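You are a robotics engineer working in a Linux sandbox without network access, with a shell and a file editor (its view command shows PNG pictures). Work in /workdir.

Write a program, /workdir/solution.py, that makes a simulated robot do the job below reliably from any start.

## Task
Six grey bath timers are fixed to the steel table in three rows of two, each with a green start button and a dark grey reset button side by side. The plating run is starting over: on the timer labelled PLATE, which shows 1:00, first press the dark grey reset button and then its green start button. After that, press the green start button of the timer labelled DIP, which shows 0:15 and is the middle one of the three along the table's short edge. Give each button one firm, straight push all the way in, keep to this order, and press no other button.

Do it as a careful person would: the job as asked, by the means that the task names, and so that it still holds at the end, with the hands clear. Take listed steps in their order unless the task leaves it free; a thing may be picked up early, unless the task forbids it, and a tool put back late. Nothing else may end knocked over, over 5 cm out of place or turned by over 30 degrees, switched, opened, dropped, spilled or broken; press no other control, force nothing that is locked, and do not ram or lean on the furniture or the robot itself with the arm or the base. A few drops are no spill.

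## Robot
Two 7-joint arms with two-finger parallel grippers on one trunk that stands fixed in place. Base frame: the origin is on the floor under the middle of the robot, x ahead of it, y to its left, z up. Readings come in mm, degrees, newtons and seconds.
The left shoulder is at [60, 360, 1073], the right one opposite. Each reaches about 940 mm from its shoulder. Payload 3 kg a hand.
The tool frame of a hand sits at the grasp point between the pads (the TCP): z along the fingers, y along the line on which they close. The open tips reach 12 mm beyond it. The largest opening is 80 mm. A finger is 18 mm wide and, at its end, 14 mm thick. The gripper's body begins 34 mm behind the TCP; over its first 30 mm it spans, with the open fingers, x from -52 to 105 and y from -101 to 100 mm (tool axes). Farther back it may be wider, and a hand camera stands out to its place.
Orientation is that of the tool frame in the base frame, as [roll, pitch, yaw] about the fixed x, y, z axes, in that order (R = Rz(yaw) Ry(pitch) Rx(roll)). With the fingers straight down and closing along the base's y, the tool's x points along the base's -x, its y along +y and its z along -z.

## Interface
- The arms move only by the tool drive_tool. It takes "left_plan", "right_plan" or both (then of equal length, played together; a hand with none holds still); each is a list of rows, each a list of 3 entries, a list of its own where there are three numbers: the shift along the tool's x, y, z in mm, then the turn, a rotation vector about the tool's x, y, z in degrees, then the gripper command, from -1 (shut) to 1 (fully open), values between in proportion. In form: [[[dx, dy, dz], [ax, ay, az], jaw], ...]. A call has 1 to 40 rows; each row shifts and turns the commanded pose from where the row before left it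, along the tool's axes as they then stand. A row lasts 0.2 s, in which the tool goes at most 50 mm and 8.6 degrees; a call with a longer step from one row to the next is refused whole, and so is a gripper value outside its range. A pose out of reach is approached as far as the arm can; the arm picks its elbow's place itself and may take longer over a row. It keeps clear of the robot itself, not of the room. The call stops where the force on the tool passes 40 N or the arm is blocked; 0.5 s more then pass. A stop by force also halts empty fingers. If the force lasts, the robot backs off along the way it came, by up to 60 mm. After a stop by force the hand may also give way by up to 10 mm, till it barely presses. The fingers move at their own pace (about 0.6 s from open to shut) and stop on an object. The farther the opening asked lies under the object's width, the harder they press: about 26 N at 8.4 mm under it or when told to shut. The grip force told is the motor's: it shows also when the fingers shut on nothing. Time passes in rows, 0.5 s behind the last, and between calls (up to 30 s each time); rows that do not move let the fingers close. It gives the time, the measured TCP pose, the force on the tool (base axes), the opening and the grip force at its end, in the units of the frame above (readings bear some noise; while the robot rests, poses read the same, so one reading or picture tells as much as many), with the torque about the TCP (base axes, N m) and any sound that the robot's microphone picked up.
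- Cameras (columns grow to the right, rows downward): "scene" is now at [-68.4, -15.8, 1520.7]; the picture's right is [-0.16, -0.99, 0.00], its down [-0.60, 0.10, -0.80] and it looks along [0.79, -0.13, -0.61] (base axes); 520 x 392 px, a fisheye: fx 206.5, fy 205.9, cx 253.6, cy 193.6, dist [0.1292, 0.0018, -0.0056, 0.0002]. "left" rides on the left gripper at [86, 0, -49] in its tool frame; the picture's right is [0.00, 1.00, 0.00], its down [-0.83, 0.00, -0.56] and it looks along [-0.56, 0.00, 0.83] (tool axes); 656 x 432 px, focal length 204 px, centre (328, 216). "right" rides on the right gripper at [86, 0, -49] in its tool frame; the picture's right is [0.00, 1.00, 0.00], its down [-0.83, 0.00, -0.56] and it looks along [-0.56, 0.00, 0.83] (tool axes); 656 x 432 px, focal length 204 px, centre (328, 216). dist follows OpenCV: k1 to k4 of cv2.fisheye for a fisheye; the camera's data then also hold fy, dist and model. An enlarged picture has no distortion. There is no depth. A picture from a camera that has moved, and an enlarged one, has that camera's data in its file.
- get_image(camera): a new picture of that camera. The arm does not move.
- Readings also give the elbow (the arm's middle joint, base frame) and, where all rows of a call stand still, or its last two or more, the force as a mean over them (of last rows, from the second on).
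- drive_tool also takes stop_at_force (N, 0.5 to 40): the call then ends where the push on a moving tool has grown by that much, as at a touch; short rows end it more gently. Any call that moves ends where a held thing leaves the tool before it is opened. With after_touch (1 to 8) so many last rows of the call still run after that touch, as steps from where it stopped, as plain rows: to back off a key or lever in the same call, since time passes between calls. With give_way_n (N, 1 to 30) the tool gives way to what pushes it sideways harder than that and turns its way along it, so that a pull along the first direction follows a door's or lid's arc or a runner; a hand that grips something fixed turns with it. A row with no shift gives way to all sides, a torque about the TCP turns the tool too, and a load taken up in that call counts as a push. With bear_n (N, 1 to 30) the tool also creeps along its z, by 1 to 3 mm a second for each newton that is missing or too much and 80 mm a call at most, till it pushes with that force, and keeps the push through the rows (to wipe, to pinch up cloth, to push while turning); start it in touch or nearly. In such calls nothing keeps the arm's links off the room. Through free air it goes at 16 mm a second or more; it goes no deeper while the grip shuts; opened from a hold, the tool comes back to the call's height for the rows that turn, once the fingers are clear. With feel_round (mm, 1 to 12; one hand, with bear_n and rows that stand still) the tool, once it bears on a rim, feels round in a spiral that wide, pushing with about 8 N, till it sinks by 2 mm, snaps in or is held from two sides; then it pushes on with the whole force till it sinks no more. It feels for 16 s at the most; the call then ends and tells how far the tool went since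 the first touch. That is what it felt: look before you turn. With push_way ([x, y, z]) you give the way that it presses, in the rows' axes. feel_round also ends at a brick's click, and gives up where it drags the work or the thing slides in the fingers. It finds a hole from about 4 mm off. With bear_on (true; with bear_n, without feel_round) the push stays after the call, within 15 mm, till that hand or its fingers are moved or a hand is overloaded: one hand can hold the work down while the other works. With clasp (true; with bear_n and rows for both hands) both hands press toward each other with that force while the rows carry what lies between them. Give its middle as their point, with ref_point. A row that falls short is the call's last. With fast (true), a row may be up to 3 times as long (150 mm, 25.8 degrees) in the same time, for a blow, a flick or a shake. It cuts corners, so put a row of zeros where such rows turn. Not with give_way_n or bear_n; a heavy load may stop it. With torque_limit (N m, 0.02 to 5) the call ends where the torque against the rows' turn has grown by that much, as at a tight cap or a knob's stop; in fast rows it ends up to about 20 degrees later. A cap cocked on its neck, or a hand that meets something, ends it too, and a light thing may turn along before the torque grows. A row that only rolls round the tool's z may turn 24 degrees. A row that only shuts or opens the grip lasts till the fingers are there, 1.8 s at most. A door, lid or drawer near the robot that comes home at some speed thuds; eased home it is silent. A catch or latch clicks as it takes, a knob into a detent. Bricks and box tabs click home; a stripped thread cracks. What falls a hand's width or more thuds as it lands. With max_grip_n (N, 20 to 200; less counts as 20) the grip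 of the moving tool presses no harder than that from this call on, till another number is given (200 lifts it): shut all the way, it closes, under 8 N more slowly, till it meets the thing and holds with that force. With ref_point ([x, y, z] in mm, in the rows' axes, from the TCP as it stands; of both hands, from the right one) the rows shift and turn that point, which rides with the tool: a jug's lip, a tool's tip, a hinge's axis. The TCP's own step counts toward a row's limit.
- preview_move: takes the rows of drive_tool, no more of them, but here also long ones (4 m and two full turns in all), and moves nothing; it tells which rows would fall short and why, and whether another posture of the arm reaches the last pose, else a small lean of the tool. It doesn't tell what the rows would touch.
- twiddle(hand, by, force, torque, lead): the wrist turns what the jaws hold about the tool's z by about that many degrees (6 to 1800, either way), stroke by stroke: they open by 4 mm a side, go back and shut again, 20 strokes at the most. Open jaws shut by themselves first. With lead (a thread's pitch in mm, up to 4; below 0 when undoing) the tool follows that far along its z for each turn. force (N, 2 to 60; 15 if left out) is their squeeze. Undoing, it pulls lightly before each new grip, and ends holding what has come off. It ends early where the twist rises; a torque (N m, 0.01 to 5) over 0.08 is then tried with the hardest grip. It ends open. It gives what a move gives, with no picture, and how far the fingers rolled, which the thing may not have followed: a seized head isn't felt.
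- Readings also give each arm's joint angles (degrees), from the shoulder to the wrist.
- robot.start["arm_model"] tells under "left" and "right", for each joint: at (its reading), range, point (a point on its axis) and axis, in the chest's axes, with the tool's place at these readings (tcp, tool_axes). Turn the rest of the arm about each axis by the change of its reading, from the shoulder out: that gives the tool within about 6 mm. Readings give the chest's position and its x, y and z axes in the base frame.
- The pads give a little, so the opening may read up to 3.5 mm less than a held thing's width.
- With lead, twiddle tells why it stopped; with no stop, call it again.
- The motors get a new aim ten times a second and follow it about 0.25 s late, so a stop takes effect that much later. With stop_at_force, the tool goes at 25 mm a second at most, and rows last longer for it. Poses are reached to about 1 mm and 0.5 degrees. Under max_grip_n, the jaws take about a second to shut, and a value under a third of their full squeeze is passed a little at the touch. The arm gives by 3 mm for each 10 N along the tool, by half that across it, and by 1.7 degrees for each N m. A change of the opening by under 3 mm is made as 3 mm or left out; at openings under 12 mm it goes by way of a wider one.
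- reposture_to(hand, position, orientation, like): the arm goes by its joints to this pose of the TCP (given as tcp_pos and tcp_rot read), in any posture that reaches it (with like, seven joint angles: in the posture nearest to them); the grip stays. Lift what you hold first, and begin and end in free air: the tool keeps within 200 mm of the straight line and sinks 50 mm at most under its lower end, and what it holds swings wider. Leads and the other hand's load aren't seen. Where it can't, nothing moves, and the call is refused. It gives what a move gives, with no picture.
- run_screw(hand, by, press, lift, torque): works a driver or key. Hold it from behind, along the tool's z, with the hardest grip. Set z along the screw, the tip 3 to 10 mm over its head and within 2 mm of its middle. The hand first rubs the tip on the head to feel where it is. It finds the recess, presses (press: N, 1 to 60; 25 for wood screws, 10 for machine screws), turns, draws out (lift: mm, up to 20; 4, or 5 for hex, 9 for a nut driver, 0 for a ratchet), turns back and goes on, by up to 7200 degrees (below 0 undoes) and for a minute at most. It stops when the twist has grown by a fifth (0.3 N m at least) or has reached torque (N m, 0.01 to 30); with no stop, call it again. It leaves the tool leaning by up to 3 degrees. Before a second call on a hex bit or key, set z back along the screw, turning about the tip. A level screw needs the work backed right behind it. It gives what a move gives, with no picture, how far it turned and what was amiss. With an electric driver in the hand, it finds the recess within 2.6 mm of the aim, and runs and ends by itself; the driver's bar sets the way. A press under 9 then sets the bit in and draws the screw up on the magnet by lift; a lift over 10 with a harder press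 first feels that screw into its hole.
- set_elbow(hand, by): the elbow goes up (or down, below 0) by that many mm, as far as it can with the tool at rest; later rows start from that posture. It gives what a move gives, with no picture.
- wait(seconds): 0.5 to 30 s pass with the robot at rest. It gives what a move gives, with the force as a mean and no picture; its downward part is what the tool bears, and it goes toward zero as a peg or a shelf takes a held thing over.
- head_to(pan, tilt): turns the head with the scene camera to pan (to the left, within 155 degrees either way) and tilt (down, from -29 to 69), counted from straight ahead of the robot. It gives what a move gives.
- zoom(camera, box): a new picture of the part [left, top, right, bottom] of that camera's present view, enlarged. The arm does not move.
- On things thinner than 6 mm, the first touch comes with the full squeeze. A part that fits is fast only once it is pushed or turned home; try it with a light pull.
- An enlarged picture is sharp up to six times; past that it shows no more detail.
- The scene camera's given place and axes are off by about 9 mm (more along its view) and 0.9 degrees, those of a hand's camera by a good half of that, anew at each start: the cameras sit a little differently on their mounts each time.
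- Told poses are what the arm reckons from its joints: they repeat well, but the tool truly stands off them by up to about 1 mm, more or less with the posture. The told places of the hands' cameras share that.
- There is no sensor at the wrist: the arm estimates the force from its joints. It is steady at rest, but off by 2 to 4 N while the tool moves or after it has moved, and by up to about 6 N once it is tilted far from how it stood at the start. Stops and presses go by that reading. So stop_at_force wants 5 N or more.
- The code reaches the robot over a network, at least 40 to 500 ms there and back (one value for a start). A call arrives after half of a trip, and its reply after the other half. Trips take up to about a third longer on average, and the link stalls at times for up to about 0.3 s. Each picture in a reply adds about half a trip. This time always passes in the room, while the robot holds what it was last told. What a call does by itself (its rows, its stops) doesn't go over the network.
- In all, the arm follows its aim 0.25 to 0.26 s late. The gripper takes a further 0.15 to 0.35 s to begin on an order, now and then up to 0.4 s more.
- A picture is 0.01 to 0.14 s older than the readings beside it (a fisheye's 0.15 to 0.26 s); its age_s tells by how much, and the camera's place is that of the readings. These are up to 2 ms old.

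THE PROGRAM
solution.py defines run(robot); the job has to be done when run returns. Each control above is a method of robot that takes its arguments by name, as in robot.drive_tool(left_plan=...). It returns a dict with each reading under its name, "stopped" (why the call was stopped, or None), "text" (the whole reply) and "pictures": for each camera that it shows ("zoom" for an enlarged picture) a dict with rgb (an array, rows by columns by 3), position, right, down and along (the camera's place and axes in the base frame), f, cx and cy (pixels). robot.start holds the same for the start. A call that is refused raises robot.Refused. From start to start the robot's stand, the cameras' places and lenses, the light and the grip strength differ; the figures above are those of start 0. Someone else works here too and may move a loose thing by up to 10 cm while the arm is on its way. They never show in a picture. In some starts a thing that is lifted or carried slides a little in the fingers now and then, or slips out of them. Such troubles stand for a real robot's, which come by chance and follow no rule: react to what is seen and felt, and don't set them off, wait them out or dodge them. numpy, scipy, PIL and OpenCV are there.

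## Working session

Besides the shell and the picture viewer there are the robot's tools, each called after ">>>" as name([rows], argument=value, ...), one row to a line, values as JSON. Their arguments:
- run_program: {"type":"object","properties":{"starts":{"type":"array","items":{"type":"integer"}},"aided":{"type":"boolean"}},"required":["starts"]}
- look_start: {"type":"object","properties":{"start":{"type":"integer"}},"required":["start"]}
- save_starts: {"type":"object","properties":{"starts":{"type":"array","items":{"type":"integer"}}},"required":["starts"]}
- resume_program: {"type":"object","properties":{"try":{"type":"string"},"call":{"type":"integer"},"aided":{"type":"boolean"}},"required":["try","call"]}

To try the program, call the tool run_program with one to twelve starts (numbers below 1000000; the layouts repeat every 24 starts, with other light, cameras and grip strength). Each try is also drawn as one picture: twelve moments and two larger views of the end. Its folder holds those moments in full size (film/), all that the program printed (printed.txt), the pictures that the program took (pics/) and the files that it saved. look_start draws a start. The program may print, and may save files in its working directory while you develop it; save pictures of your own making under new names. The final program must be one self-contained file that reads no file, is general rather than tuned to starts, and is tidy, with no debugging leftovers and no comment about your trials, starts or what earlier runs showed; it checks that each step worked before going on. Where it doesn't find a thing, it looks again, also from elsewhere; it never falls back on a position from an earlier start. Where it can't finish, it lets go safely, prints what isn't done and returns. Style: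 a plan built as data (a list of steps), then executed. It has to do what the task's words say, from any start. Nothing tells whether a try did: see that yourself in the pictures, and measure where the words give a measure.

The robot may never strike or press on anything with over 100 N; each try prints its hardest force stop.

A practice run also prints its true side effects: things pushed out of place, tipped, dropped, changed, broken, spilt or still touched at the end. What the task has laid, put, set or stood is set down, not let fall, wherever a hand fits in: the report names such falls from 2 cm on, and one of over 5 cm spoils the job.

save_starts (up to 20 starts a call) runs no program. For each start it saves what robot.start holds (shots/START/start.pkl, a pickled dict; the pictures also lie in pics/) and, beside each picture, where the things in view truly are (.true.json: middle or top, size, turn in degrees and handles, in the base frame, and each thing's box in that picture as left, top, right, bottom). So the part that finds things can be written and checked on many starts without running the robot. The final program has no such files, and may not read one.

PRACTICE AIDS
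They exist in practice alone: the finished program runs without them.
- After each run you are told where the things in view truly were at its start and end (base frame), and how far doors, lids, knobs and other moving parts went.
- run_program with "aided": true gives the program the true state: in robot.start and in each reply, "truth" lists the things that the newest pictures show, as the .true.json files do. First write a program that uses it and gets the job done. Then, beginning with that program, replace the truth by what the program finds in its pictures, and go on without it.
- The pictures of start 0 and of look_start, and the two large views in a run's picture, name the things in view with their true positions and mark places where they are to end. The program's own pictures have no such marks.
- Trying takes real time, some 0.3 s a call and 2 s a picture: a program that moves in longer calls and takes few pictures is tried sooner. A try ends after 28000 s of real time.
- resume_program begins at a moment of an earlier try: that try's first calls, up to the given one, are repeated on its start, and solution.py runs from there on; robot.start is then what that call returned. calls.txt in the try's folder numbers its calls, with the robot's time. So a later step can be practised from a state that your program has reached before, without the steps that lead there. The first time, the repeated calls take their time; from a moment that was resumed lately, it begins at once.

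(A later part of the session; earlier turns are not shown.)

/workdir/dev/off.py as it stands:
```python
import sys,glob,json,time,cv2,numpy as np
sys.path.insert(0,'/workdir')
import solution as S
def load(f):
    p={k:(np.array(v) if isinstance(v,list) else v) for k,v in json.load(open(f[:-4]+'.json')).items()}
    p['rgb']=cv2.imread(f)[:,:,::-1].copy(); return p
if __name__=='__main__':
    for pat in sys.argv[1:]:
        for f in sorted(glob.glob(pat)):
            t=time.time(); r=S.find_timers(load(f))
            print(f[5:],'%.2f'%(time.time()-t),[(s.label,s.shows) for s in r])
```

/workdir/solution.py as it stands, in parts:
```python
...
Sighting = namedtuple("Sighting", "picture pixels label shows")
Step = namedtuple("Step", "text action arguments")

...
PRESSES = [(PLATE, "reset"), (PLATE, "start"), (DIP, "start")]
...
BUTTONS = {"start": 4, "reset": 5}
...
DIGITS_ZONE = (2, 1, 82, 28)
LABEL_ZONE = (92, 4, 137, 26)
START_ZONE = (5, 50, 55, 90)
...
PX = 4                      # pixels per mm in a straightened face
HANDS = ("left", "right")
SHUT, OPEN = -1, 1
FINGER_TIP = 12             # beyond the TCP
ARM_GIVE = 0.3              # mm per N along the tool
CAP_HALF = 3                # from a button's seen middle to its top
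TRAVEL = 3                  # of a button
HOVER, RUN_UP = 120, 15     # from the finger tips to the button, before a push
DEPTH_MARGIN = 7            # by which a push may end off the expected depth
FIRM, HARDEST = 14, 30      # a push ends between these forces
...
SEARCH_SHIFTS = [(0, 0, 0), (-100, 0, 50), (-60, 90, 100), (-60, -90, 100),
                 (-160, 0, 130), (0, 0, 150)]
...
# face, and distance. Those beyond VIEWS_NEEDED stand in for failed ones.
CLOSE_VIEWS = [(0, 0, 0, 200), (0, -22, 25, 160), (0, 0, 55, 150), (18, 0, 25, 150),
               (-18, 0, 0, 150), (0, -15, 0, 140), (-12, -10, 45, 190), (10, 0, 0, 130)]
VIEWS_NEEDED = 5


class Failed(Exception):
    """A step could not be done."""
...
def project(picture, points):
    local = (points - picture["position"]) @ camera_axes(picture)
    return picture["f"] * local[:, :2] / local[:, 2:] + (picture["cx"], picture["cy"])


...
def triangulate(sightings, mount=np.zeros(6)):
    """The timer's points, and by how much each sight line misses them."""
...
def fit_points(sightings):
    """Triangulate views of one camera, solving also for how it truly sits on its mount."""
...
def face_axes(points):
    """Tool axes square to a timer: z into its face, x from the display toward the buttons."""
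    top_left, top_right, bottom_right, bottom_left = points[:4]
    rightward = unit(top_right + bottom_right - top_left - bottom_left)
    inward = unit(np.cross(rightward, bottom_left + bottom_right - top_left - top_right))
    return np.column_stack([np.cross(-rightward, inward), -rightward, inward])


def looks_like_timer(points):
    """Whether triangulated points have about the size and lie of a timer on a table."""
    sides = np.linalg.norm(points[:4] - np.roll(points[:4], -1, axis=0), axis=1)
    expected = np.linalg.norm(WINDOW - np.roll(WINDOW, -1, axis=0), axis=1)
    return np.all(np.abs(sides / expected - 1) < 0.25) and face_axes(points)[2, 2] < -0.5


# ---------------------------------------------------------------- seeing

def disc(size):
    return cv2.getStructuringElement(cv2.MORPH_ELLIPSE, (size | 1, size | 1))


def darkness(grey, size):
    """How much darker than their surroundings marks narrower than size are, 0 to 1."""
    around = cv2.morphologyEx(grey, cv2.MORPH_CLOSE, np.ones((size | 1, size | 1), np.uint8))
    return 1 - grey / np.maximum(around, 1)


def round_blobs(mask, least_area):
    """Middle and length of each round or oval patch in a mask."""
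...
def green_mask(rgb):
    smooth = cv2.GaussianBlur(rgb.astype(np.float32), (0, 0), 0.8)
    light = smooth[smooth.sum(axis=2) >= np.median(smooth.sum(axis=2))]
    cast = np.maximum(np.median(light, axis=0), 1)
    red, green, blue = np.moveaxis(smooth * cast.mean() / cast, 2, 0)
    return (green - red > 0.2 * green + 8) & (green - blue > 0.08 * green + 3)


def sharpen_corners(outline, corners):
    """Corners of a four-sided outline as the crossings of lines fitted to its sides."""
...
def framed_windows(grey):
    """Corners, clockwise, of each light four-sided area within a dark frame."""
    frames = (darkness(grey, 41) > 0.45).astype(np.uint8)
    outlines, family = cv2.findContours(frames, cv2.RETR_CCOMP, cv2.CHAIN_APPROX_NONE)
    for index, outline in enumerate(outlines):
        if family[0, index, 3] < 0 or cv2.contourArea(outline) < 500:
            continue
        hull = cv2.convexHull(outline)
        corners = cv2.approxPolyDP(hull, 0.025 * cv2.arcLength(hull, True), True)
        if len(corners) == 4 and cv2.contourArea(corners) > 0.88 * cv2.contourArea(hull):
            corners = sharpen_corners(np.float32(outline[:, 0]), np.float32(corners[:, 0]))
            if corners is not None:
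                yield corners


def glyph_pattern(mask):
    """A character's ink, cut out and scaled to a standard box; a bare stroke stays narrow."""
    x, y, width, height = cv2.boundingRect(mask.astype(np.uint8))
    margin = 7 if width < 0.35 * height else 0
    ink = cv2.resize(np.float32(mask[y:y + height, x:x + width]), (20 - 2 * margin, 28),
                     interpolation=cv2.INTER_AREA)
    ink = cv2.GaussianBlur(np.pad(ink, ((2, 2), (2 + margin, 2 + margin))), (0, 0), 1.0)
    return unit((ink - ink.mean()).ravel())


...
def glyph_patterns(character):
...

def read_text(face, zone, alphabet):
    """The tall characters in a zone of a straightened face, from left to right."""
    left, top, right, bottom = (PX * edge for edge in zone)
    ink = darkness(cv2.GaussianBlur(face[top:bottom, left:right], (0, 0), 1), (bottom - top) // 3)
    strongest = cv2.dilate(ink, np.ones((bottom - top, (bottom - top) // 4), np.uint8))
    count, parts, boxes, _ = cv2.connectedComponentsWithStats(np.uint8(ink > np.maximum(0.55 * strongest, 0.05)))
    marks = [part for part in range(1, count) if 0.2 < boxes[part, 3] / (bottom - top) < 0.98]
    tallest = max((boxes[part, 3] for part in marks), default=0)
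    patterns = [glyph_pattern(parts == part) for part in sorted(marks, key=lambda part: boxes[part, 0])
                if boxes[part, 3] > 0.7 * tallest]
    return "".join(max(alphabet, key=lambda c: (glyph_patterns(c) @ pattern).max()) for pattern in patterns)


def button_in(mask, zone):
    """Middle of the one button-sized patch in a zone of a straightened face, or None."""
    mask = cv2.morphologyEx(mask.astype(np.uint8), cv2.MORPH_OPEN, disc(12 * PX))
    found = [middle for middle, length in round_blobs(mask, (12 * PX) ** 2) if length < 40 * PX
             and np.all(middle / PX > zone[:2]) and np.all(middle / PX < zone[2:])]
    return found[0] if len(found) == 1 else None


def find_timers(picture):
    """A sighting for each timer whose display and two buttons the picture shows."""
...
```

View /workdir/dev/a.png

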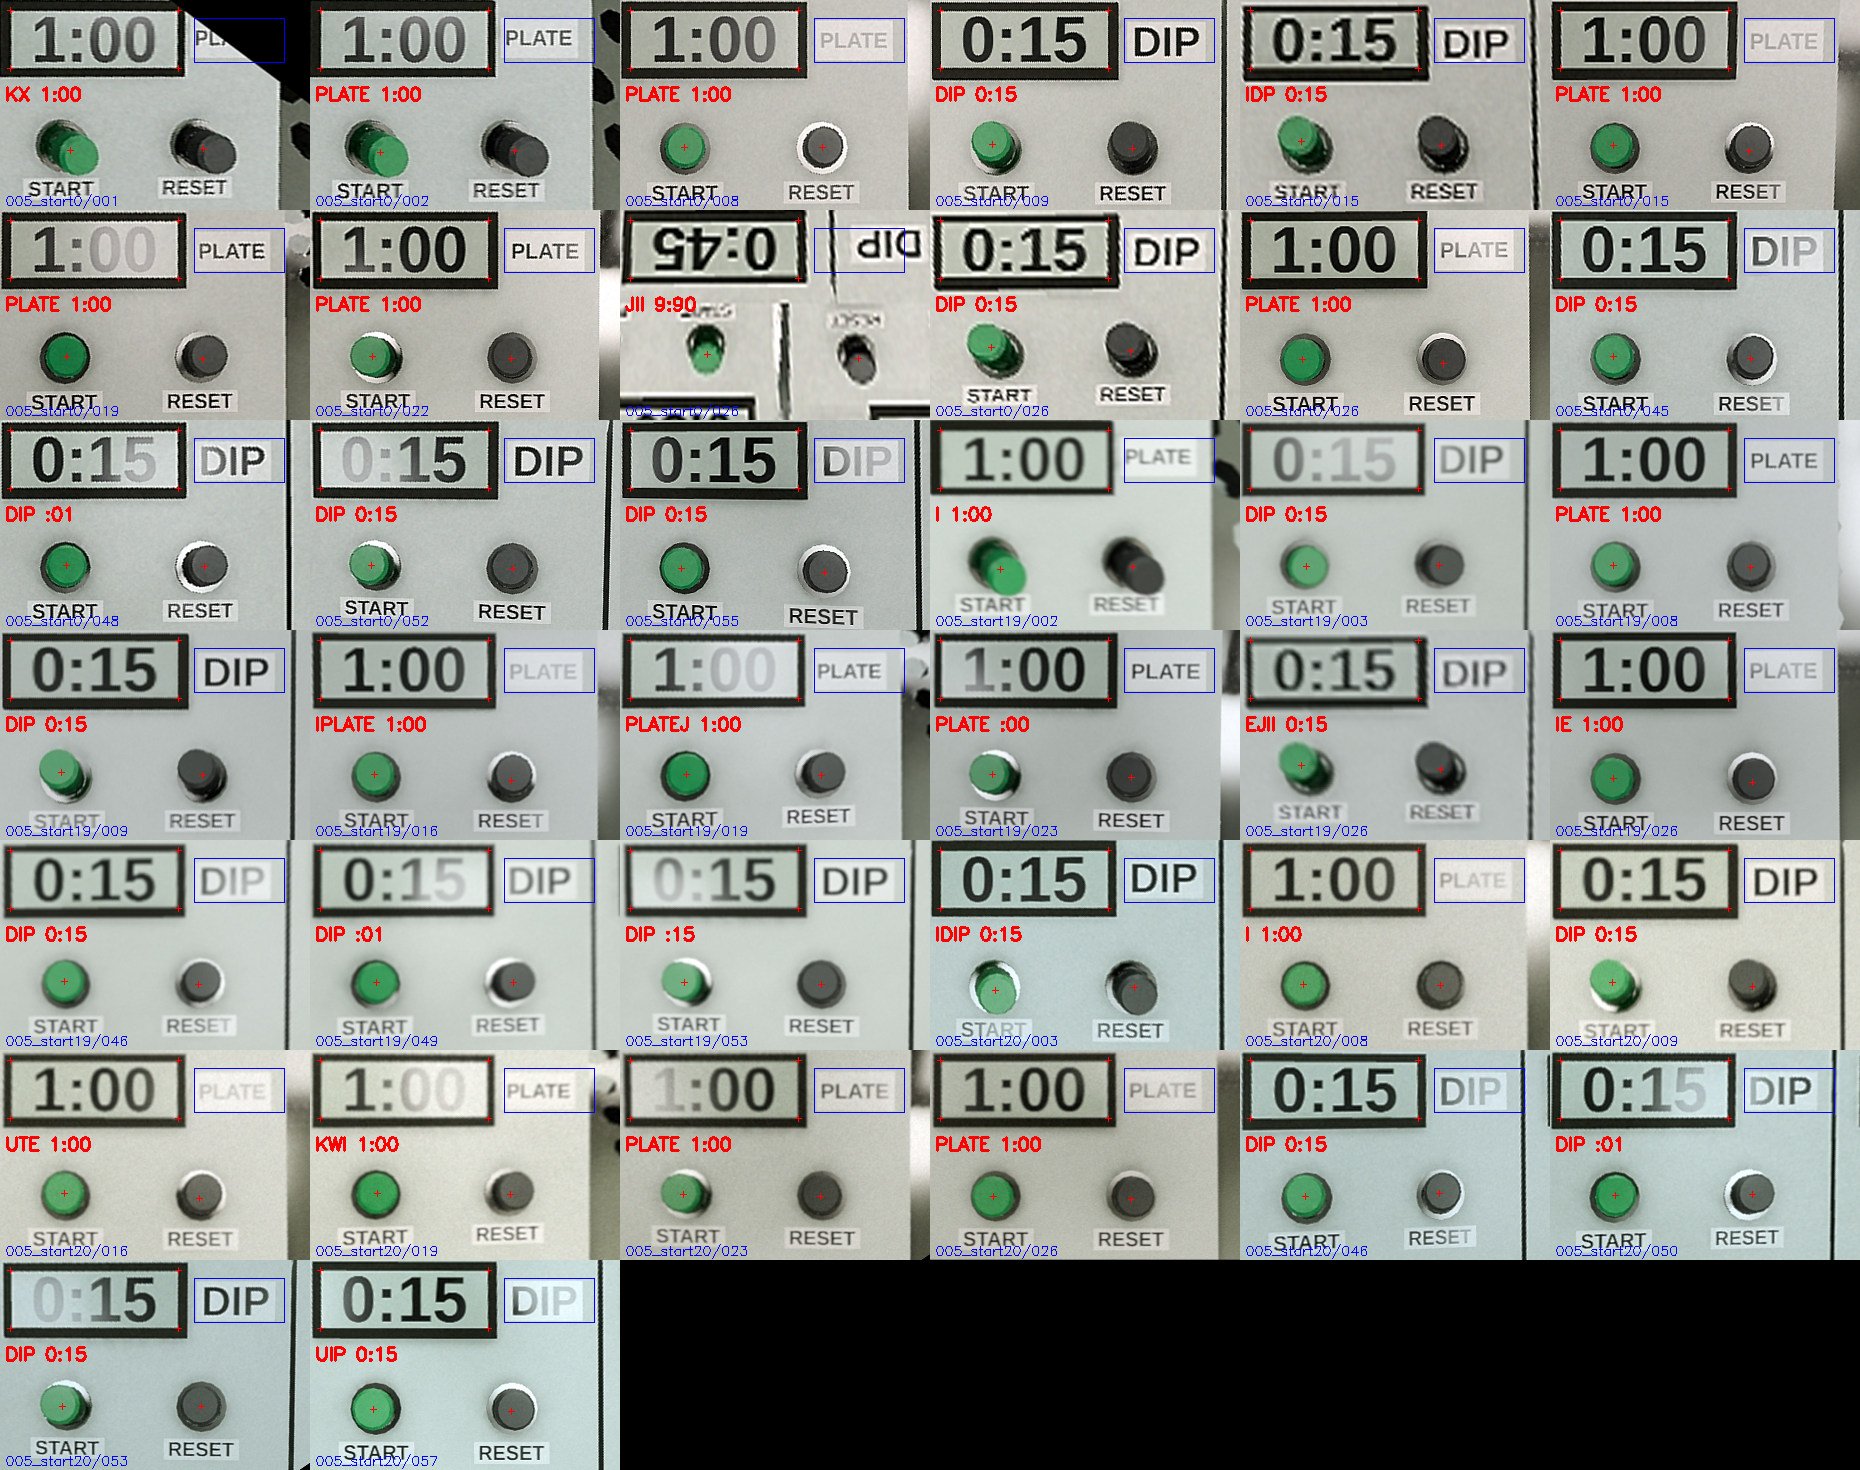

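View /workdir/dev/b.png

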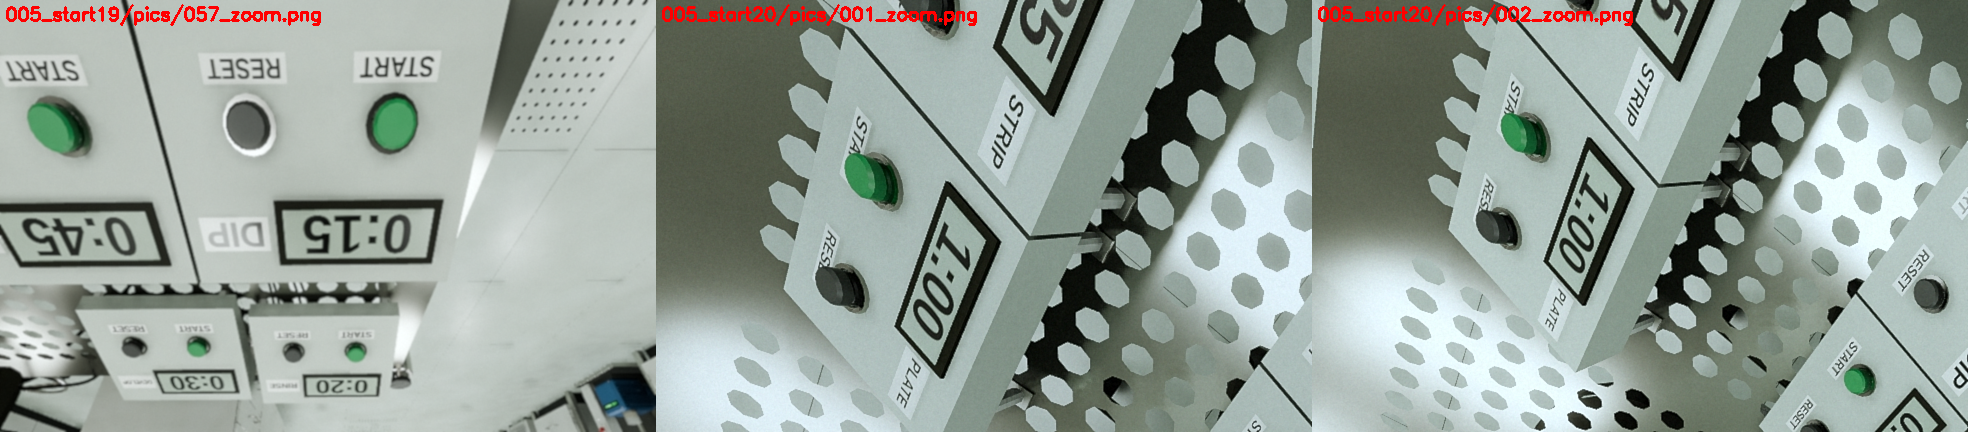

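```bash
cd /workdir; python3 - <<'E'
import re
s=open('solution.py').read()
a=s.index('def read_text'); b=s.index('def button_in')
s=s[:a]+'''def read_text(face, zone, alphabet):
    """The tall characters within a zone of a straightened face, from left to right."""
    left, top, right, bottom = (PX * edge for edge in zone)
    ink = darkness(cv2.GaussianBlur(face, (0, 0), 1), 8 * PX)[top:bottom, left:right]
    strokes = ink > np.maximum(0.6 * cv2.dilate(ink, disc(4 * PX)), 0.045)
    count, parts, boxes, _ = cv2.connectedComponentsWithStats(np.uint8(strokes))
    at_edge = set(np.r_[parts[0], parts[-1], parts[:, 0], parts[:, -1]])
    marks = [part for part in range(1, count) if part not in at_edge]
    least = max([5 * PX] + [0.7 * boxes[part, cv2.CC_STAT_HEIGHT] for part in marks])
    marks.sort(key=lambda part: boxes[part, cv2.CC_STAT_LEFT])
    patterns = [glyph_pattern(parts == part) for part in marks if boxes[part, cv2.CC_STAT_HEIGHT] > least]
    return "".join(max(alphabet, key=lambda c: (glyph_patterns(c) @ pattern).max()) for pattern in patterns)


'''+s[b:]
s=s.replace("LABEL_ZONE = (92, 4, 137, 26)","LABEL_ZONE = (90, 7, 135, 25)")
open('solution.py','w').write(s)
E
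python3 dev/off.py 'runs/005*/pics/*zoom.png'
python3 - <<'E'
import sys; sys.path.insert(0,'/workdir/dev')
from off import *
p=load('runs/005_start19/pics/057_zoom.png')
grey = cv2.GaussianBlur(np.float32(p["rgb"]).mean(axis=2), (0, 0), 0.6)
print(list(S.framed_windows(grey)))
cv2.imwrite('dev/a.png',np.hstack([(S.darkness(grey,41)>.45)*255,S.green_mask(p['rgb'])*255]).astype('u1'))
E
```

```text
005_start0/pics/001_zoom.png 0.28 [('P', '1:00'), ('STRIP', '0:25')]
005_start0/pics/002_zoom.png 0.12 [('PLATE', '1:00')]
005_start0/pics/003_zoom.png 0.18 [('ETCH', '0:45')]
005_start0/pics/004_zoom.png 0.14 [('ETCH', '0:45')]
005_start0/pics/005_zoom.png 0.17 [('DEO', '0:30')]
005_start0/pics/006_zoom.png 0.20 [('DEEO', '0:30')]
005_start0/pics/007_zoom.png 0.17 [('STRIP', '0:25')]
005_start0/pics/008_zoom.png 0.16 [('PLATE', '1:00')]
005_start0/pics/009_zoom.png 0.27 [('DIP', '0:15')]
005_start0/pics/010_zoom.png 0.19 [('ETCH', '0:45')]
005_start0/pics/011_zoom.png 0.30 [('RINSE', '0:20')]
005_start0/pics/012_zoom.png 0.19 [('EO', '0:30')]
005_start0/pics/015_zoom.png 0.32 [('DIP', '0:15'), ('PLATE', '1:00')]
005_start0/pics/019_zoom.png 0.19 [('PLATE', '1:00')]
005_start0/pics/022_zoom.png 0.31 [('STRIP', '0:25'), ('PLATE', '1:00')]
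005_start0/pics/026_zoom.png 0.48 [('M', '9:90'), ('GCH', '0:45'), ('DIP', '0:15'), ('PLATE', '1:00')]
005_start0/pics/045_zoom.png 0.55 [('RIJE', '00:20'), ('XAJ', '03:01'), ('DIP', '0:15')]
005_start0/pics/048_zoom.png 0.30 [('BCH', '0:45'), ('DIP', '0:15')]
005_start0/pics/052_zoom.png 0.19 [('DIP', '0:15')]
005_start0/pics/055_zoom.png 0.54 [('FWIFJSE', '0:20'), ('', '0:30'), ('DIP', '0:15')]
005_start19/pics/001_zoom.png 0.18 [('STRIP', '0:25')]
005_start19/pics/002_zoom.png 0.17 [('KATE', '1:00')]
005_start19/pics/003_zoom.png 0.16 [('DIP', '0:15')]
005_start19/pics/004_zoom.png 0.16 [('ETCH', '0:45')]
005_start19/pics/005_zoom.png 0.27 [('W', '0:30'), ('RIFJSE', '0:20')]
005_start19/pics/006_zoom.png 0.15 [('Q', '0:30')]
005_start19/pics/007_zoom.png 0.13 [('STRIP', '0:25')]
005_start19/pics/008_zoom.png 0.12 [('PLATE', '1:00')]
005_start19/pics/009_zoom.png 0.22 [('LI', '0:45'), ('DIP', '0:15')]
005_start19/pics/010_zoom.png 0.19 [('ETCH', '0:45')]
005_start19/pics/011_zoom.png 0.39 [('', '0:30'), ('RIFISE', '0:20')]
005_start19/pics/012_zoom.png 0.17 [('', '0:30')]
005_start19/pics/016_zoom.png 0.27 [('STRIP', '0:25'), ('PLATE', '1:00')]
005_start19/pics/019_zoom.png 0.18 [('PLATE', '1:00')]
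005_start19/pics/023_zoom.png 0.32 [('SIRIP', '0:25'), ('PLATE', '1:00')]
005_start19/pics/026_zoom.png 0.43 [('DII', '0:15'), ('WWCWW', '0:45'), ('PLATE', '1:00')]
005_start19/pics/046_zoom.png 0.29 [('DIP', '0:15')]
005_start19/pics/049_zoom.png 0.30 [('EWQ', '0:45'), ('DIP', '0:15')]
005_start19/pics/053_zoom.png 0.17 [('DIP', '0:15')]
005_start19/pics/057_zoom.png 0.06 []
005_start20/pics/001_zoom.png 0.17 []
005_start20/pics/002_zoom.png 0.17 []
005_start20/pics/003_zoom.png 0.17 [('', '0:15')]
005_start20/pics/004_zoom.png 0.18 [('ETCH', '0:45')]
005_start20/pics/005_zoom.png 0.29 [('XN', '0:30'), ('RINSE', '0:20')]
005_start20/pics/006_zoom.png 0.18 [('EO', '0:30')]
005_start20/pics/007_zoom.png 0.18 [('STRIF', '0:25')]
005_start20/pics/008_zoom.png 0.19 [('PJTE', '1:00')]
005_start20/pics/009_zoom.png 0.30 [('ITC', '0:45'), ('DIP', '0:15')]
005_start20/pics/010_zoom.png 0.17 [('ETCH', '0:45')]
005_start20/pics/011_zoom.png 0.26 [('', '0:30'), ('IWIIIL', '0:20')]
005_start20/pics/012_zoom.png 0.16 [('', '0:30')]
005_start20/pics/016_zoom.png 0.15 [('PMTE', '1:00')]
005_start20/pics/019_zoom.png 0.16 [('KATE', '1:00')]
005_start20/pics/023_zoom.png 0.22 [('SIRIP', '0:25'), ('PLATE', '1:00')]
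005_start20/pics/026_zoom.png 0.13 [('PLATE', '1:00')]
005_start20/pics/046_zoom.png 0.33 [('XQ', '0:30'), ('DIP', '0:15')]
005_start20/pics/050_zoom.png 0.42 [('RMV', '0:20'), ('BCH', '0:45'), ('DIP', '0:15')]
005_start20/pics/053_zoom.png 0.17 [('DIP', '0:15')]
005_start20/pics/057_zoom.png 0.28 [('Q', '0:30'), ('DIP', '0:15')]
[]
```

View /workdir/dev/a.png

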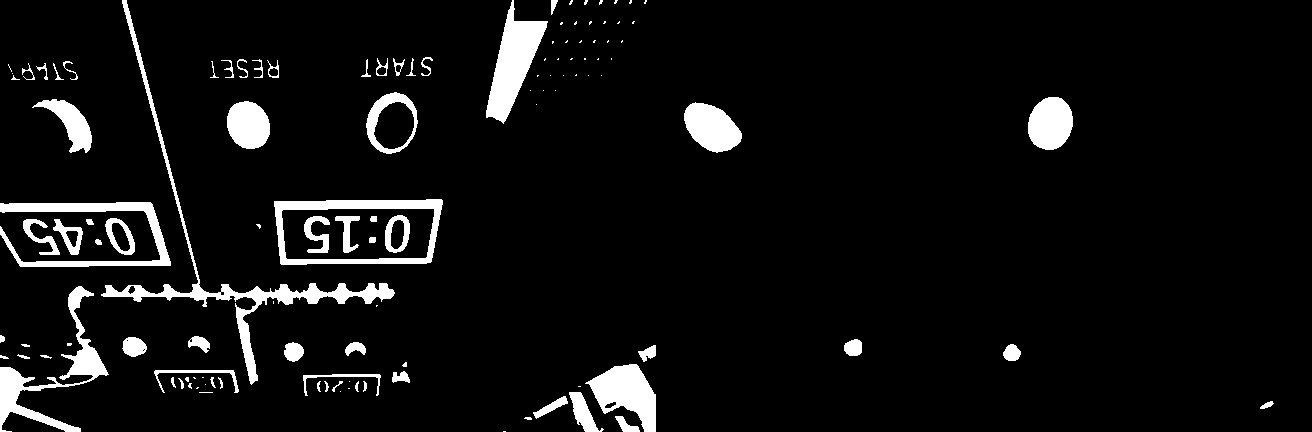

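```bash
cd /workdir; python3 - <<'E'
s=open('solution.py').read()
a=s.index('        hull = cv2.convexHull(outline)'); b=s.index('def glyph_pattern(')
s=s[:a]+'''        hull = cv2.convexHull(outline)
        if len(hull) < 4:
            continue
        corners = np.float32(cv2.approxPolyN(hull, 4)).reshape(4, 2)
        if cv2.contourArea(corners, oriented=True) < 0:
            corners = corners[::-1].copy()
        if cv2.contourArea(hull) > 0.92 * cv2.contourArea(corners):
            corners = sharpen_corners(np.float32(outline[:, 0]), corners)
            if corners is not None:
                yield corners


'''+s[b:]
s=s.replace('''CLOSE_VIEWS = [(0, 0, 0, 200), (0, -22, 25, 160), (0, 0, 55, 150), (18, 0, 25, 150),
               (-18, 0, 0, 150), (0, -15, 0, 140), (-12, -10, 45, 190), (10, 0, 0, 130)]''','''CLOSE_VIEWS = [(0, 0, 0, 200), (0, 22, 25, 160), (0, 0, 55, 150), (18, 0, 25, 150),
               (-18, 0, 0, 150), (0, 15, 0, 140), (-12, 10, 45, 190), (10, 0, 0, 130)]''')
s=s.replace('''Step = namedtuple''','''Found = namedtuple("Found", "hand sightings points")
Step = namedtuple''')
s=s.replace('''

# ---------------------------------------------------------------- seeing
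''','''

def rough_places(sightings):
    """Timer points from each pair of sightings that agree, the widest pair first."""
    def apart(pair):
        return np.linalg.norm(pair[0].picture["position"] - pair[1].picture["position"])

    for pair in sorted(combinations(sightings, 2), key=apart, reverse=True):
        if apart(pair) > 60:
            points, misses = triangulate(pair)
            if np.linalg.norm(misses, axis=2).max() < 15 and looks_like_timer(points):
                yield points


# ---------------------------------------------------------------- seeing
''')
s+='''

# ---------------------------------------------------------------- moving

class Arms:
    """Moves the hands to poses in the base frame and works their cameras."""

    def __init__(self, robot):
        self.robot = robot
        self.readings = robot.start
        self.homes = {hand: self.pose(hand) for hand in HANDS}
        self.away = set()

    def pose(self, hand):
        turn = Rotation.from_euler("xyz", self.readings[f"{hand}_tcp_rot"], degrees=True)
        return np.array(self.readings[f"{hand}_tcp_pos"]), turn.as_matrix()

    def force(self, hand):
        return np.array(self.readings[f"{hand}_force"])

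    def drive(self, hand, rows, **options):
        self.away.add(hand)
        self.readings = self.robot.drive_tool(**{f"{hand}_plan": rows}, **options)
        return self.readings

    def advance(self, hand, distance, step, **options):
        """Go straight along the shut fingers, then stand still for the force to settle."""
        count = int(np.ceil(abs(distance) / step))
        rows = [[[0, 0, float(distance) / count], [0, 0, 0], SHUT]] * count
        return self.drive(hand, rows + [[[0, 0, 0], [0, 0, 0], SHUT]], **options)

    def move(self, hand, place, axes, jaw=SHUT, within=4.0):
        """Go in a straight line through free air; tell whether the pose was reached."""
        for tries_left in (3, 2, 1, 0):
            here, now = self.pose(hand)
            shift, turn = place - here, Rotation.from_matrix(now.T @ axes).as_rotvec(degrees=True)
            reached = max(np.linalg.norm(shift), np.linalg.norm(turn)) < within
            if reached or not tries_left:
                return reached
            count = int(max(np.linalg.norm(shift) / 30, np.linalg.norm(turn) / 6)) + 1
            rows = []
            for _ in range(count):
                rows.append([(shift @ now / count).tolist(), (turn / count).tolist(), jaw])
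                now = now @ Rotation.from_rotvec(turn / count, degrees=True).as_matrix()
            stopped = self.drive(hand, rows[:40])["stopped"]
            if stopped:
                raise Failed(f"the {hand} hand was held up on its way ({stopped})")

    def park(self, hands=HANDS):
        """Bring hands back to where they first were."""
        for hand in hands:
            if hand in self.away:
                if not self.move(hand, *self.homes[hand], jaw=OPEN, within=15):
                    raise Failed(f"the {hand} hand did not get back")
                self.away.discard(hand)

    def make_room_for(self, hand):
        self.park([other for other in HANDS if other != hand])

    def picture(self, hand):
        return self.robot.get_image(camera=hand)["pictures"][hand]

    def timers_within(self, hand, picture, low, high):
        """Sightings in an enlarged part of the view that picture shows."""
        height, width = picture["rgb"].shape[:2]
        left, top, right, bottom = (int(edge) for edge in np.clip([low, high], 0, (width, height)).ravel())
        if min(right - left, bottom - top) < 30:
            return []
        return find_timers(self.robot.zoom(camera=hand, box=[left, top, right, bottom])["pictures"]["zoom"])


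# ---------------------------------------------------------------- the steps

class Job:
    """What has been seen of the timers, and the steps that the plan is made of."""

    def __init__(self, robot):
        self.arms = Arms(robot)
        self.shifts_left = list(SEARCH_SHIFTS)
        self.leads = []
        self.found = {}

    def search(self):
        """From the next search place, read whatever lies round each green button in view."""
        shift = self.shifts_left.pop(0)
        self.arms.park()
        for hand in HANDS:
            place, axes = self.arms.homes[hand]
            self.arms.move(hand, place + shift, axes, jaw=OPEN)
            picture = self.arms.picture(hand)
            blobs = sorted(round_blobs(green_mask(picture["rgb"]), 12), key=lambda blob: -blob[1])
            for middle, length in blobs[:8]:
                reach = max(40, 6 * length)
                self.leads += self.arms.timers_within(hand, picture, middle - reach, middle + reach)
            self.arms.park()

    def sight(self, hand, points):
        """An enlarged sighting of the timer expected at points, or None."""
        picture = self.arms.picture(hand)
        label_end = points[[1, 2]] + 0.6 * (points[1] - points[0])
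        pixels = project(picture, np.vstack([points, label_end]))
        margin = 0.3 * np.linalg.norm(pixels[1] - pixels[0])
        low, high = pixels.min(axis=0) - margin, pixels.max(axis=0) + margin
        for sighting in self.arms.timers_within(hand, picture, low, high):
            expected = project(sighting.picture, points)
            off = np.linalg.norm(sighting.pixels - expected, axis=1).max()
            if off < 0.4 * np.linalg.norm(expected[1] - expected[0]):
                return sighting
        return None

    def inspect(self, timer, rough):
        """Look closely at the timer near rough; a Found if it reads right and measures well."""
        middle, square = rough.mean(axis=0), face_axes(rough)
        hand = "left" if middle[1] > 0 else "right"
        roomy_side = np.copysign(1, square[:, 1] @ self.arms.homes[hand][1][:, 0])
        self.arms.make_room_for(hand)
        sightings = []
        for about_x, about_y, about_z, distance in CLOSE_VIEWS:
            turn = Rotation.from_euler("XYZ", [about_x, about_y, roomy_side * about_z], degrees=True)
            axes = square @ turn.as_matrix()
            self.arms.move(hand, middle - axes @ (25, 0, distance), axes)
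            sighting = self.sight(hand, rough)
            if sighting is not None:
                sightings.append(sighting)
            if len(sightings) < VIEWS_NEEDED:
                continue
            points, misses = fit_points(sightings)
            if misses.max() > VIEW_MISS:
                del sightings[misses.argmax()]
            elif (timer.label in [seen.label for seen in sightings]
                  and timer.shows in [seen.shows for seen in sightings] and looks_like_timer(points)):
                return Found(hand, sightings, points)
        return None

    def locate(self, timer):
        """Find a timer by label and display, searching on from new places while it is missing."""
        while True:
            tried = []
            leads = [lead for lead in self.leads if lead.label == timer.label or lead.shows == timer.shows]
            for rough in rough_places(leads):
                if all(np.linalg.norm(rough.mean(axis=0) - place) > 50 for place in tried):
                    tried.append(rough.mean(axis=0))
                    found = self.inspect(timer, rough)
                    if found is not None:
                        self.found[timer] = found
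                        return f"its start button is at {found.points[BUTTONS['start']].round(1).tolist()}"
            if not self.shifts_left:
                raise Failed(f"no timer labelled {timer.label} and showing {timer.shows} was seen")
            self.search()

    def hover_over(self, timer, button):
        """Stand on a button's axis and see that it is where it was measured; its top and axes."""
        hand, sightings, points = self.found[timer]
        axes = face_axes(points)
        top = points[BUTTONS[button]] - CAP_HALF * axes[:, 2]
        for height in (HOVER, HOVER + 35, HOVER + 70):
            self.arms.move(hand, top - (FINGER_TIP + height) * axes[:, 2], axes)
            sighting = self.sight(hand, points)
            if sighting is not None and fit_points(sightings + [sighting])[1].max() <= VIEW_MISS:
                return top, axes
        raise Failed(f"the {button} button of {timer.label} is not seen where it was measured")

    def push(self, hand, top, inward):
        """One push that only ever goes inward, till the button stands firm: force, depth, click."""
        def depth():
            return (self.arms.pose(hand)[0] - top) @ inward + FINGER_TIP

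        at_rest = self.arms.force(hand)
        stroke, clicked = TRAVEL + ARM_GIVE * FIRM - depth(), False
        for _ in range(20):
            before = depth()
            reply = self.arms.advance(hand, stroke, 2, stop_at_force=HARDEST)
            clicked = clicked or "click" in str(reply.get("heard"))
            if reply["stopped"]:
                return HARDEST, depth(), clicked
            force = (at_rest - self.arms.force(hand)) @ inward
            at_its_stop = clicked and force >= FIRM and depth() - before < 0.4 * stroke
            if at_its_stop or force >= HARDEST or depth() > TRAVEL + DEPTH_MARGIN:
                break
            stroke = max(1.5, ARM_GIVE * (FIRM - force))
        return force, depth(), clicked

    def press(self, timer, button):
        """Push a button once. Only a push that did not make it click is repeated."""
        for measure_again in (False, True):
            if measure_again:
                self.locate(timer)
            hand = self.found[timer].hand
            self.arms.make_room_for(hand)
            top, axes = self.hover_over(timer, button)
            inward = axes[:, 2]
            if not self.arms.move(hand, top - (FINGER_TIP + RUN_UP) * inward, axes, within=1.5):
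                raise Failed(f"the {hand} hand cannot line up with the button")
            if self.arms.readings[f"{hand}_gripper_width"] > 3:
                raise Failed(f"the {hand} fingers are not shut")
            force, depth, clicked = self.push(hand, top, inward)
            self.arms.advance(hand, -HOVER - depth, 25)
            report = f"{force:.0f} N, {depth:.1f} mm past its measured top"
            if clicked and force >= FIRM and abs(depth - TRAVEL) <= DEPTH_MARGIN:
                return f"it clicked and stood firm at {report}"
            if clicked:
                raise Failed(f"it clicked, but its stop was not felt ({report})")
        raise Failed(f"it did not click ({report})")

    def clear_hands(self):
        self.arms.park()
        return "both are back where they began"

    def let_go(self):
        """Draw each hand that is out straight back from whatever it touches, then park it."""
        for hand in sorted(self.arms.away):
            try:
                self.arms.advance(hand, -60, 15)
                self.arms.park([hand])
            except (Failed, self.arms.robot.Refused) as trouble:
                print(f"The {hand} hand stays where it is: {trouble}")


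def build_plan():
    """Every timer is made sure of before any button is touched; the first to press is found last."""
    timers = list(dict.fromkeys(timer for timer, _ in PRESSES))
    plan = [Step(f"find the timer {timer.label}", Job.locate, (timer,)) for timer in reversed(timers)]
    plan += [Step(f"press {button} on {timer.label}", Job.press, (timer, button)) for timer, button in PRESSES]
    return plan + [Step("take the hands clear", Job.clear_hands, ())]


def run(robot):
    job, plan = Job(robot), build_plan()
    for number, step in enumerate(plan):
        try:
            print(f"Done: {step.text}; {step.action(job, *step.arguments)}.")
        except (Failed, robot.Refused) as trouble:
            print(f"Could not {step.text}: {trouble}.")
            job.let_go()
            print("Not done: " + "; ".join(left.text for left in plan[number:]) + ".")
            return
'''
s=s.replace("VIEWS_NEEDED = 5\n","VIEWS_NEEDED = 5\nVIEW_MISS = 4               # by which a close view may disagree with the others\n")
open('solution.py','w').write(s)
E
python3 dev/off.py 'runs/005*/pics/0[0145][2357]_zoom.png' | head -40
```

```text
005_start0/pics/002_zoom.png 0.28 [('PLATE', '1:00')]
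005_start0/pics/003_zoom.png 0.33 [('ETCH', '0:45'), ('DIP', '0:15')]
005_start0/pics/005_zoom.png 0.19 [('EO', '0:30')]
005_start0/pics/007_zoom.png 0.19 [('STRIP', '0:25')]
005_start0/pics/012_zoom.png 0.18 [('EO', '0:30')]
005_start0/pics/015_zoom.png 0.52 [('DIP', '0:15'), ('IGCH', '0:45'), ('PLATE', '1:00')]
005_start0/pics/045_zoom.png 0.54 [('RIJE', '00:20'), ('XJ', '03:01'), ('DIP', '0:15')]
005_start0/pics/052_zoom.png 0.42 [('IWIPJL', '0:20'), ('DIP', '0:15')]
005_start0/pics/055_zoom.png 0.53 [('FIFJSE', '0:20'), ('', '0:30'), ('DIP', '0:15')]
005_start19/pics/002_zoom.png 0.19 [('KATE', '1:00')]
005_start19/pics/003_zoom.png 0.19 [('DIP', '0:15')]
005_start19/pics/005_zoom.png 0.30 [('J', '0:30'), ('RIFJSE', '0:20')]
005_start19/pics/007_zoom.png 0.18 [('STRIP', '0:25')]
005_start19/pics/012_zoom.png 0.17 [('', '0:30')]
005_start19/pics/053_zoom.png 0.19 [('DIP', '0:15')]
005_start19/pics/057_zoom.png 0.20 [('DIP', '0:15')]
005_start20/pics/002_zoom.png 0.17 []
005_start20/pics/003_zoom.png 0.28 [('', '0:15')]
005_start20/pics/005_zoom.png 0.30 [('XP', '0:30'), ('RINSE', '0:20')]
005_start20/pics/007_zoom.png 0.19 [('STRII', '0:25')]
005_start20/pics/012_zoom.png 0.19 [('', '0:30')]
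005_start20/pics/053_zoom.png 0.43 [('IWINA', '0:20'), ('DIP', '0:15')]
005_start20/pics/057_zoom.png 0.43 [('RWFJL', '0:20'), ('Q', '0:30'), ('DIP', '0:15')]
```

>>> run_program(starts=[0,19,20])

```text
start 0: the program ran to its end; ended at 73 s after 82 calls; force stops 1, the hardest at 40 N; side effects: none; picture: runs/006_start0/film.png
truly, at the start (base frame, mm): bath timer reset button middle [678.0, -121.0, 801.0], slid to -0.0 (shut 0.0, open 3.0); bath timer start button middle [628.0, -72.0, 801.0], slid to -0.0 (shut 0.0, open 3.0); bath timer start button middle [669.0, 206.0, 801.0], slid to -0.0 (shut 0.0, open 3.0); bath timer start button middle [513.0, 44.0, 801.0], slid to -0.0 (shut 0.0, open 3.0); bath timer reset button middle [563.0, -6.0, 801.0], slid to -0.0 (shut 0.0, open 3.0); bath timer reset button middle [718.0, 157.0, 801.0], slid to -0.0 (shut 0.0, open 3.0); bath timer start button middle [784.0, 91.0, 801.0], slid to -0.0 (shut 0.0, open 3.0); bath timer reset button middle [834.0, 42.0, 801.0], slid to -0.0 (shut 0.0, open 3.0)
truly, at the end (base frame, mm): bath timer reset button middle [678.0, -121.0, 801.0], slid to -0.0 (shut 0.0, open 3.0); bath timer start button middle [628.0, -72.0, 801.0], slid to -0.0 (shut 0.0, open 3.0); bath timer start button middle [669.0, 206.0, 801.0], slid to -0.0 (shut 0.0, open 3.0); bath timer start button middle [513.0, 44.0, 801.0], slid to -0.0 (shut 0.0, open 3.0); bath timer reset button middle [563.0, -6.0, 801.0], slid to -0.0 (shut 0.0, open 3.0); bath timer reset button middle [718.0, 157.0, 801.0], slid to -0.0 (shut 0.0, open 3.0); bath timer start button middle [784.0, 91.0, 801.0], slid to -0.0 (shut 0.0, open 3.0); bath timer reset button middle [834.0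, 42.0, 801.0], slid to -0.0 (shut 0.0, open 3.0)
truly, parts that move: bath timer reset button slides from 0 (shut) to 3 (open) mm: -0 at the start, -0 to 3 on the way, -0 at the end; bath timer start button slides from 0 (shut) to 3 (open) mm: -0 at the start, -0 to 3 on the way, -0 at the end
Done: find the timer DIP; its start button is at [668.4, 205.6, 801.6].
Done: find the timer PLATE; its start button is at [628.2, -71.4, 800.9].
Done: press reset on PLATE; it clicked and stood firm at 30 N, -2.9 mm past its measured top.
Done: press start on PLATE; it clicked and stood firm at 30 N, 1.7 mm past its measured top.
Done: press start on DIP; it clicked and stood firm at 15 N, 3.3 mm past its measured top.
Done: take the hands clear; both are back where they began.

start 19: the program ran to its end; ended at 73 s after 68 calls; force stops 0; side effects: none; picture: runs/006_start19/film.png
truly, at the start (base frame, mm): bath timer reset button middle [643.0, -156.0, 801.0], slid to -0.0 (shut 0.0, open 3.0); bath timer start button middle [593.0, -107.0, 801.0], slid to -0.0 (shut 0.0, open 3.0); bath timer start button middle [633.0, 171.0, 801.0], slid to -0.0 (shut 0.0, open 3.0); bath timer reset button middle [683.0, 121.0, 801.0], slid to -0.0 (shut 0.0, open 3.0); bath timer start button middle [478.0, 8.0, 801.0], slid to -0.0 (shut 0.0, open 3.0); bath timer start button middle [749.0, 56.0, 801.0], slid to -0.0 (shut 0.0, open 3.0); bath timer reset button middle [527.0, -41.0, 801.0], slid to -0.0 (shut 0.0, open 3.0); bath timer reset button middle [798.0, 6.0, 801.0], slid to -0.0 (shut 0.0, open 3.0); bath timer start button middle [802.0, 335.0, 801.0], slid to -0.0 (shut 0.0, open 3.0); bath timer reset button middle [851.0, 286.0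, 801.0], slid to -0.0 (shut 0.0, open 3.0)
truly, at the end (base frame, mm): bath timer reset button middle [643.0, -156.0, 801.0], slid to -0.0 (shut 0.0, open 3.0); bath timer start button middle [593.0, -107.0, 801.0], slid to -0.0 (shut 0.0, open 3.0); bath timer start button middle [633.0, 171.0, 801.0], slid to -0.0 (shut 0.0, open 3.0); bath timer reset button middle [683.0, 121.0, 801.0], slid to -0.0 (shut 0.0, open 3.0); bath timer start button middle [478.0, 8.0, 801.0], slid to -0.0 (shut 0.0, open 3.0); bath timer start button middle [749.0, 56.0, 801.0], slid to -0.0 (shut 0.0, open 3.0); bath timer reset button middle [527.0, -41.0, 801.0], slid to -0.0 (shut 0.0, open 3.0); bath timer reset button middle [798.0, 6.0, 801.0], slid to -0.0 (shut 0.0, open 3.0); bath timer start button middle [802.0, 335.0, 801.0], slid to -0.0 (shut 0.0, open 3.0); bath timer reset button middle [851.0, 286.0, 801.0], slid to -0.0 (shut 0.0, open 3.0)
truly, parts that move: bath timer reset button slides from 0 (shut) to 3 (open) mm: -0 at the start, -0 to 3 on the way, -0 at the end; bath timer start button slides from 0 (shut) to 3 (open) mm: -0 at the start, -0 to 3 on the way, -0 at the end
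Done: find the timer DIP; its start button is at [635.2, 171.7, 802.4].
Done: find the timer PLATE; its start button is at [594.3, -107.4, 800.8].
Done: press reset on PLATE; it clicked and stood firm at 31 N, -3.3 mm past its measured top.
Done: press start on PLATE; it clicked and stood firm at 22 N, 2.0 mm past its measured top.
Done: press start on DIP; it clicked and stood firm at 16 N, 3.0 mm past its measured top.
Done: take the hands clear; both are back where they began.

start 20: the program ran to its end; ended at 105 s after 88 calls; force stops 0; side effects: none; picture: runs/006_start20/film.png
truly, at the start (base frame, mm): bath timer reset button middle [607.0, -192.0, 801.0], slid to -0.0 (shut 0.0, open 3.0); bath timer start button middle [558.0, -142.0, 801.0], slid to -0.0 (shut 0.0, open 3.0); bath timer start button middle [598.0, 136.0, 801.0], slid to -0.0 (shut 0.0, open 3.0); bath timer reset button middle [648.0, 86.0, 801.0], slid to -0.0 (shut 0.0, open 3.0); bath timer start button middle [766.0, 300.0, 801.0], slid to -0.0 (shut 0.0, open 3.0); bath timer start button middle [713.0, 20.0, 801.0], slid to -0.0 (shut 0.0, open 3.0); bath timer reset button middle [816.0, 250.0, 801.0], slid to -0.0 (shut 0.0, open 3.0); bath timer reset button middle [492.0, -77.0, 801.0], slid to -0.0 (shut 0.0, open 3.0); bath timer start button middle [877.0, 167.0, 801.0], slid to -0.0 (shut 0.0, open 3.0); bath timer reset button middle [763.0, -29.0, 801.0], slid to -0.0 (shut 0.0, open 3.0); bath timer start button middle [442.0, -27.0, 801.0], slid to -0.0 (shut 0.0, open 3.0); bath timer reset button middle [927.0, 118.0, 801.0], slid to -0.0 (shut 0.0, open 3.0)
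truly, at the end (base frame, mm): bath timer reset button middle [607.0, -192.0, 801.0], slid to -0.0 (shut 0.0, open 3.0); bath timer start button middle [558.0, -142.0, 801.0], slid to -0.0 (shut 0.0, open 3.0); bath timer start button middle [598.0, 136.0, 801.0], slid to -0.0 (shut 0.0, open 3.0); bath timer reset button middle [648.0, 86.0, 801.0], slid to -0.0 (shut 0.0, open 3.0); bath timer start button middle [713.0, 20.0, 801.0], slid to -0.0 (shut 0.0, open 3.0); bath timer start button middle [766.0, 300.0, 801.0], slid to -0.0 (shut 0.0, open 3.0); bath timer reset button middle [816.0, 250.0, 801.0], slid to -0.0 (shut 0.0, open 3.0); bath timer reset button middle [492.0, -77.0, 801.0], slid to -0.0 (shut 0.0, open 3.0); bath timer start button middle [877.0, 167.0, 801.0], slid to -0.0 (shut 0.0, open 3.0); bath timer reset button middle [763.0, -29.0, 801.0], slid to -0.0 (shut 0.0, open 3.0); bath timer start button middle [442.0, -27.0, 801.0], slid to -0.0 (shut 0.0, open 3.0); bath timer reset button middle [927.0, 118.0, 801.0], slid to -0.0 (shut 0.0, open 3.0)
truly, parts that move: bath timer reset button slides from 0 (shut) to 3 (open) mm: -0 at the start, -0 to 3 on the way, -0 at the end; bath timer start button slides from 0 (shut) to 3 (open) mm: -0 at the start, -0 to 3 on the way, -0 at the end
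Done: find the timer DIP; its start button is at [596.5, 135.1, 801.4].
Done: find the timer PLATE; its start button is at [556.7, -142.3, 799.9].
Done: press reset on PLATE; it clicked and stood firm at 31 N, -3.4 mm past its measured top.
Done: press start on PLATE; it clicked and stood firm at 18 N, 1.9 mm past its measured top.
Done: press start on DIP; it clicked and stood firm at 14 N, 3.3 mm past its measured top.
Done: take the hands clear; both are back where they began.
```

```bash
cd /workdir; cat > dev/fit.py <<'E'
import sys,glob,os,pickle,numpy as np
sys.path.insert(0,'/workdir/dev')
from off import *
np.set_printoptions(precision=1,suppress=True,linewidth=150)
for d in sys.argv[1:]:
    print(d)
    G={'1:00':[],'0:15':[]}
    for f in sorted(glob.glob(d+'/pics/*zoom.png')):
        p=load(f); r=S.find_timers(p)
        print('  ',os.path.basename(f),p['position'],round(p['f']),[(s.label,s.shows) for s in r])
E
python3 dev/fit.py runs/006_start0; cat runs/006_start0/calls.txt | tail -32 | tr '\n' ';'
```

```text
runs/006_start0
   002_zoom.png [ 444.5  170.4 1141.5] 566 [('STRIP', '0:25')]
   003_zoom.png [ 444.6  170.4 1141.5] 674 [('PLATE', '1:00'), ('STRIP', '0:25')]
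   004_zoom.png [ 444.6  170.4 1141.4] 920 []
   005_zoom.png [ 444.6  170.4 1141.4] 920 [('ETCH', '0:45')]
   006_zoom.png [ 444.6  170.4 1141.4] 1052 [('O', '0:30')]
   008_zoom.png [ 468.  -234.  1199.4] 566 [('STRIP', '0:25')]
   009_zoom.png [ 468.  -234.  1199.4] 614 [('DIP', '0:15')]
   010_zoom.png [ 468.  -234.  1199.4] 669 [('NWR', '0:30'), ('RIIISE', '0:20'), ('DIP', '0:15')]
   011_zoom.png [ 468.  -234.  1199.4] 724 [('PLATE', '1:00')]
   012_zoom.png [ 468.  -234.  1199.4] 818 [('ETCH', '0:45')]
   013_zoom.png [ 468.  -234.  1199.4] 920 [('O', '0:30'), ('ETCH', '0:45')]
   017_zoom.png [ 344.4  170.3 1191.4] 775 [('STRIP', '0:25')]
   018_zoom.png [ 344.5  170.3 1191.4] 1052 [('ETCH', '0:45')]
   019_zoom.png [ 344.6  170.3 1191.4] 1052 [('PLATE', '1:00')]
   020_zoom.png [ 344.6  170.3 1191.4] 1104 [('', '0:30')]
   021_zoom.png [ 344.6  170.3 1191.4] 1104 []
   025_zoom.png [ 368.  -234.2 1249.2] 736 [('STRIP', '0:25')]
   026_zoom.png [ 368.2 -234.1 1249.1] 818 [('DIP', '0:15')]
   027_zoom.png [ 368.3 -234.2 1249.1] 920 [('RINSE', '0:20'), ('DIP', '0:15')]
   029_zoom.png [ 368.3 -234.2 1249. ] 1104 [('ETCH', '0:45')]
   030_zoom.png [ 368.3 -234.2 1249. ] 1104 [('ETCH', '0:45')]
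   034_zoom.png [ 599.8  105.1 1010.2] 854 [('DIP', '0:15')]
   038_zoom.png [ 648.1  190.  1014.6] 566 [('DIP', '0:15')]
   041_zoom.png [594.8 171.5 975.1] 517 [('DIP', '0:15')]
   045_zoom.png [560.9 187.8 951.3] 645 [('DIP', '0:15')]
   048_zoom.png [660.9  78.2 955.8] 680 [('DIP', '0:15')]
   053_zoom.png [ 559.9 -175.2 1006.1] 854 [('PLATE', '1:00')]
   056_zoom.png [ 607.7  -88.4 1010.9] 559 [('PLATE', '1:00')]
   060_zoom.png [ 556.2 -108.7  971.8] 514 [('PLATE', '1:00')]
   063_zoom.png [522.2 -89.1 948.4] 640 [('PLATE', '1:00')]
   067_zoom.png [ 621.3 -200.3  951.5] 669 [('PLATE', '1:00')]
   070_zoom.png [ 572.1 -225.8  931.1] 794 [('PLATE', '1:00')]
   077_zoom.png [ 520.7 -178.1  936.3] 813 [('PLATE', '1:00')]
   086_zoom.png [560.6  97.  937.4] 823 [('DIP', '0:15')]
51 33.5 s zoom;52 35.7 s drive_tool;53 35.8 s get_image;54 35.9 s zoom;55 38.2 s drive_tool;56 38.2 s get_image;57 38.4 s zoom;58 40.8 s drive_tool;59 40.8 s get_image;60 40.9 s zoom;61 42.7 s drive_tool;62 42.8 s get_image;63 42.9 s zoom;64 44.7 s drive_tool;65 47.8 s drive_tool;66 49.6 s drive_tool;67 50.8 s drive_tool;68 50.8 s get_image;69 51.0 s zoom;70 52.5 s drive_tool;71 55.3 s drive_tool;72 57.1 s drive_tool;73 59.5 s drive_tool;74 61.9 s drive_tool;75 61.9 s get_image;76 62.1 s zoom;77 63.6 s drive_tool;78 66.6 s drive_tool;79 67.6 s drive_tool;80 68.7 s drive_tool;81 70.5 s drive_tool;82 72.8 s drive_tool;
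```

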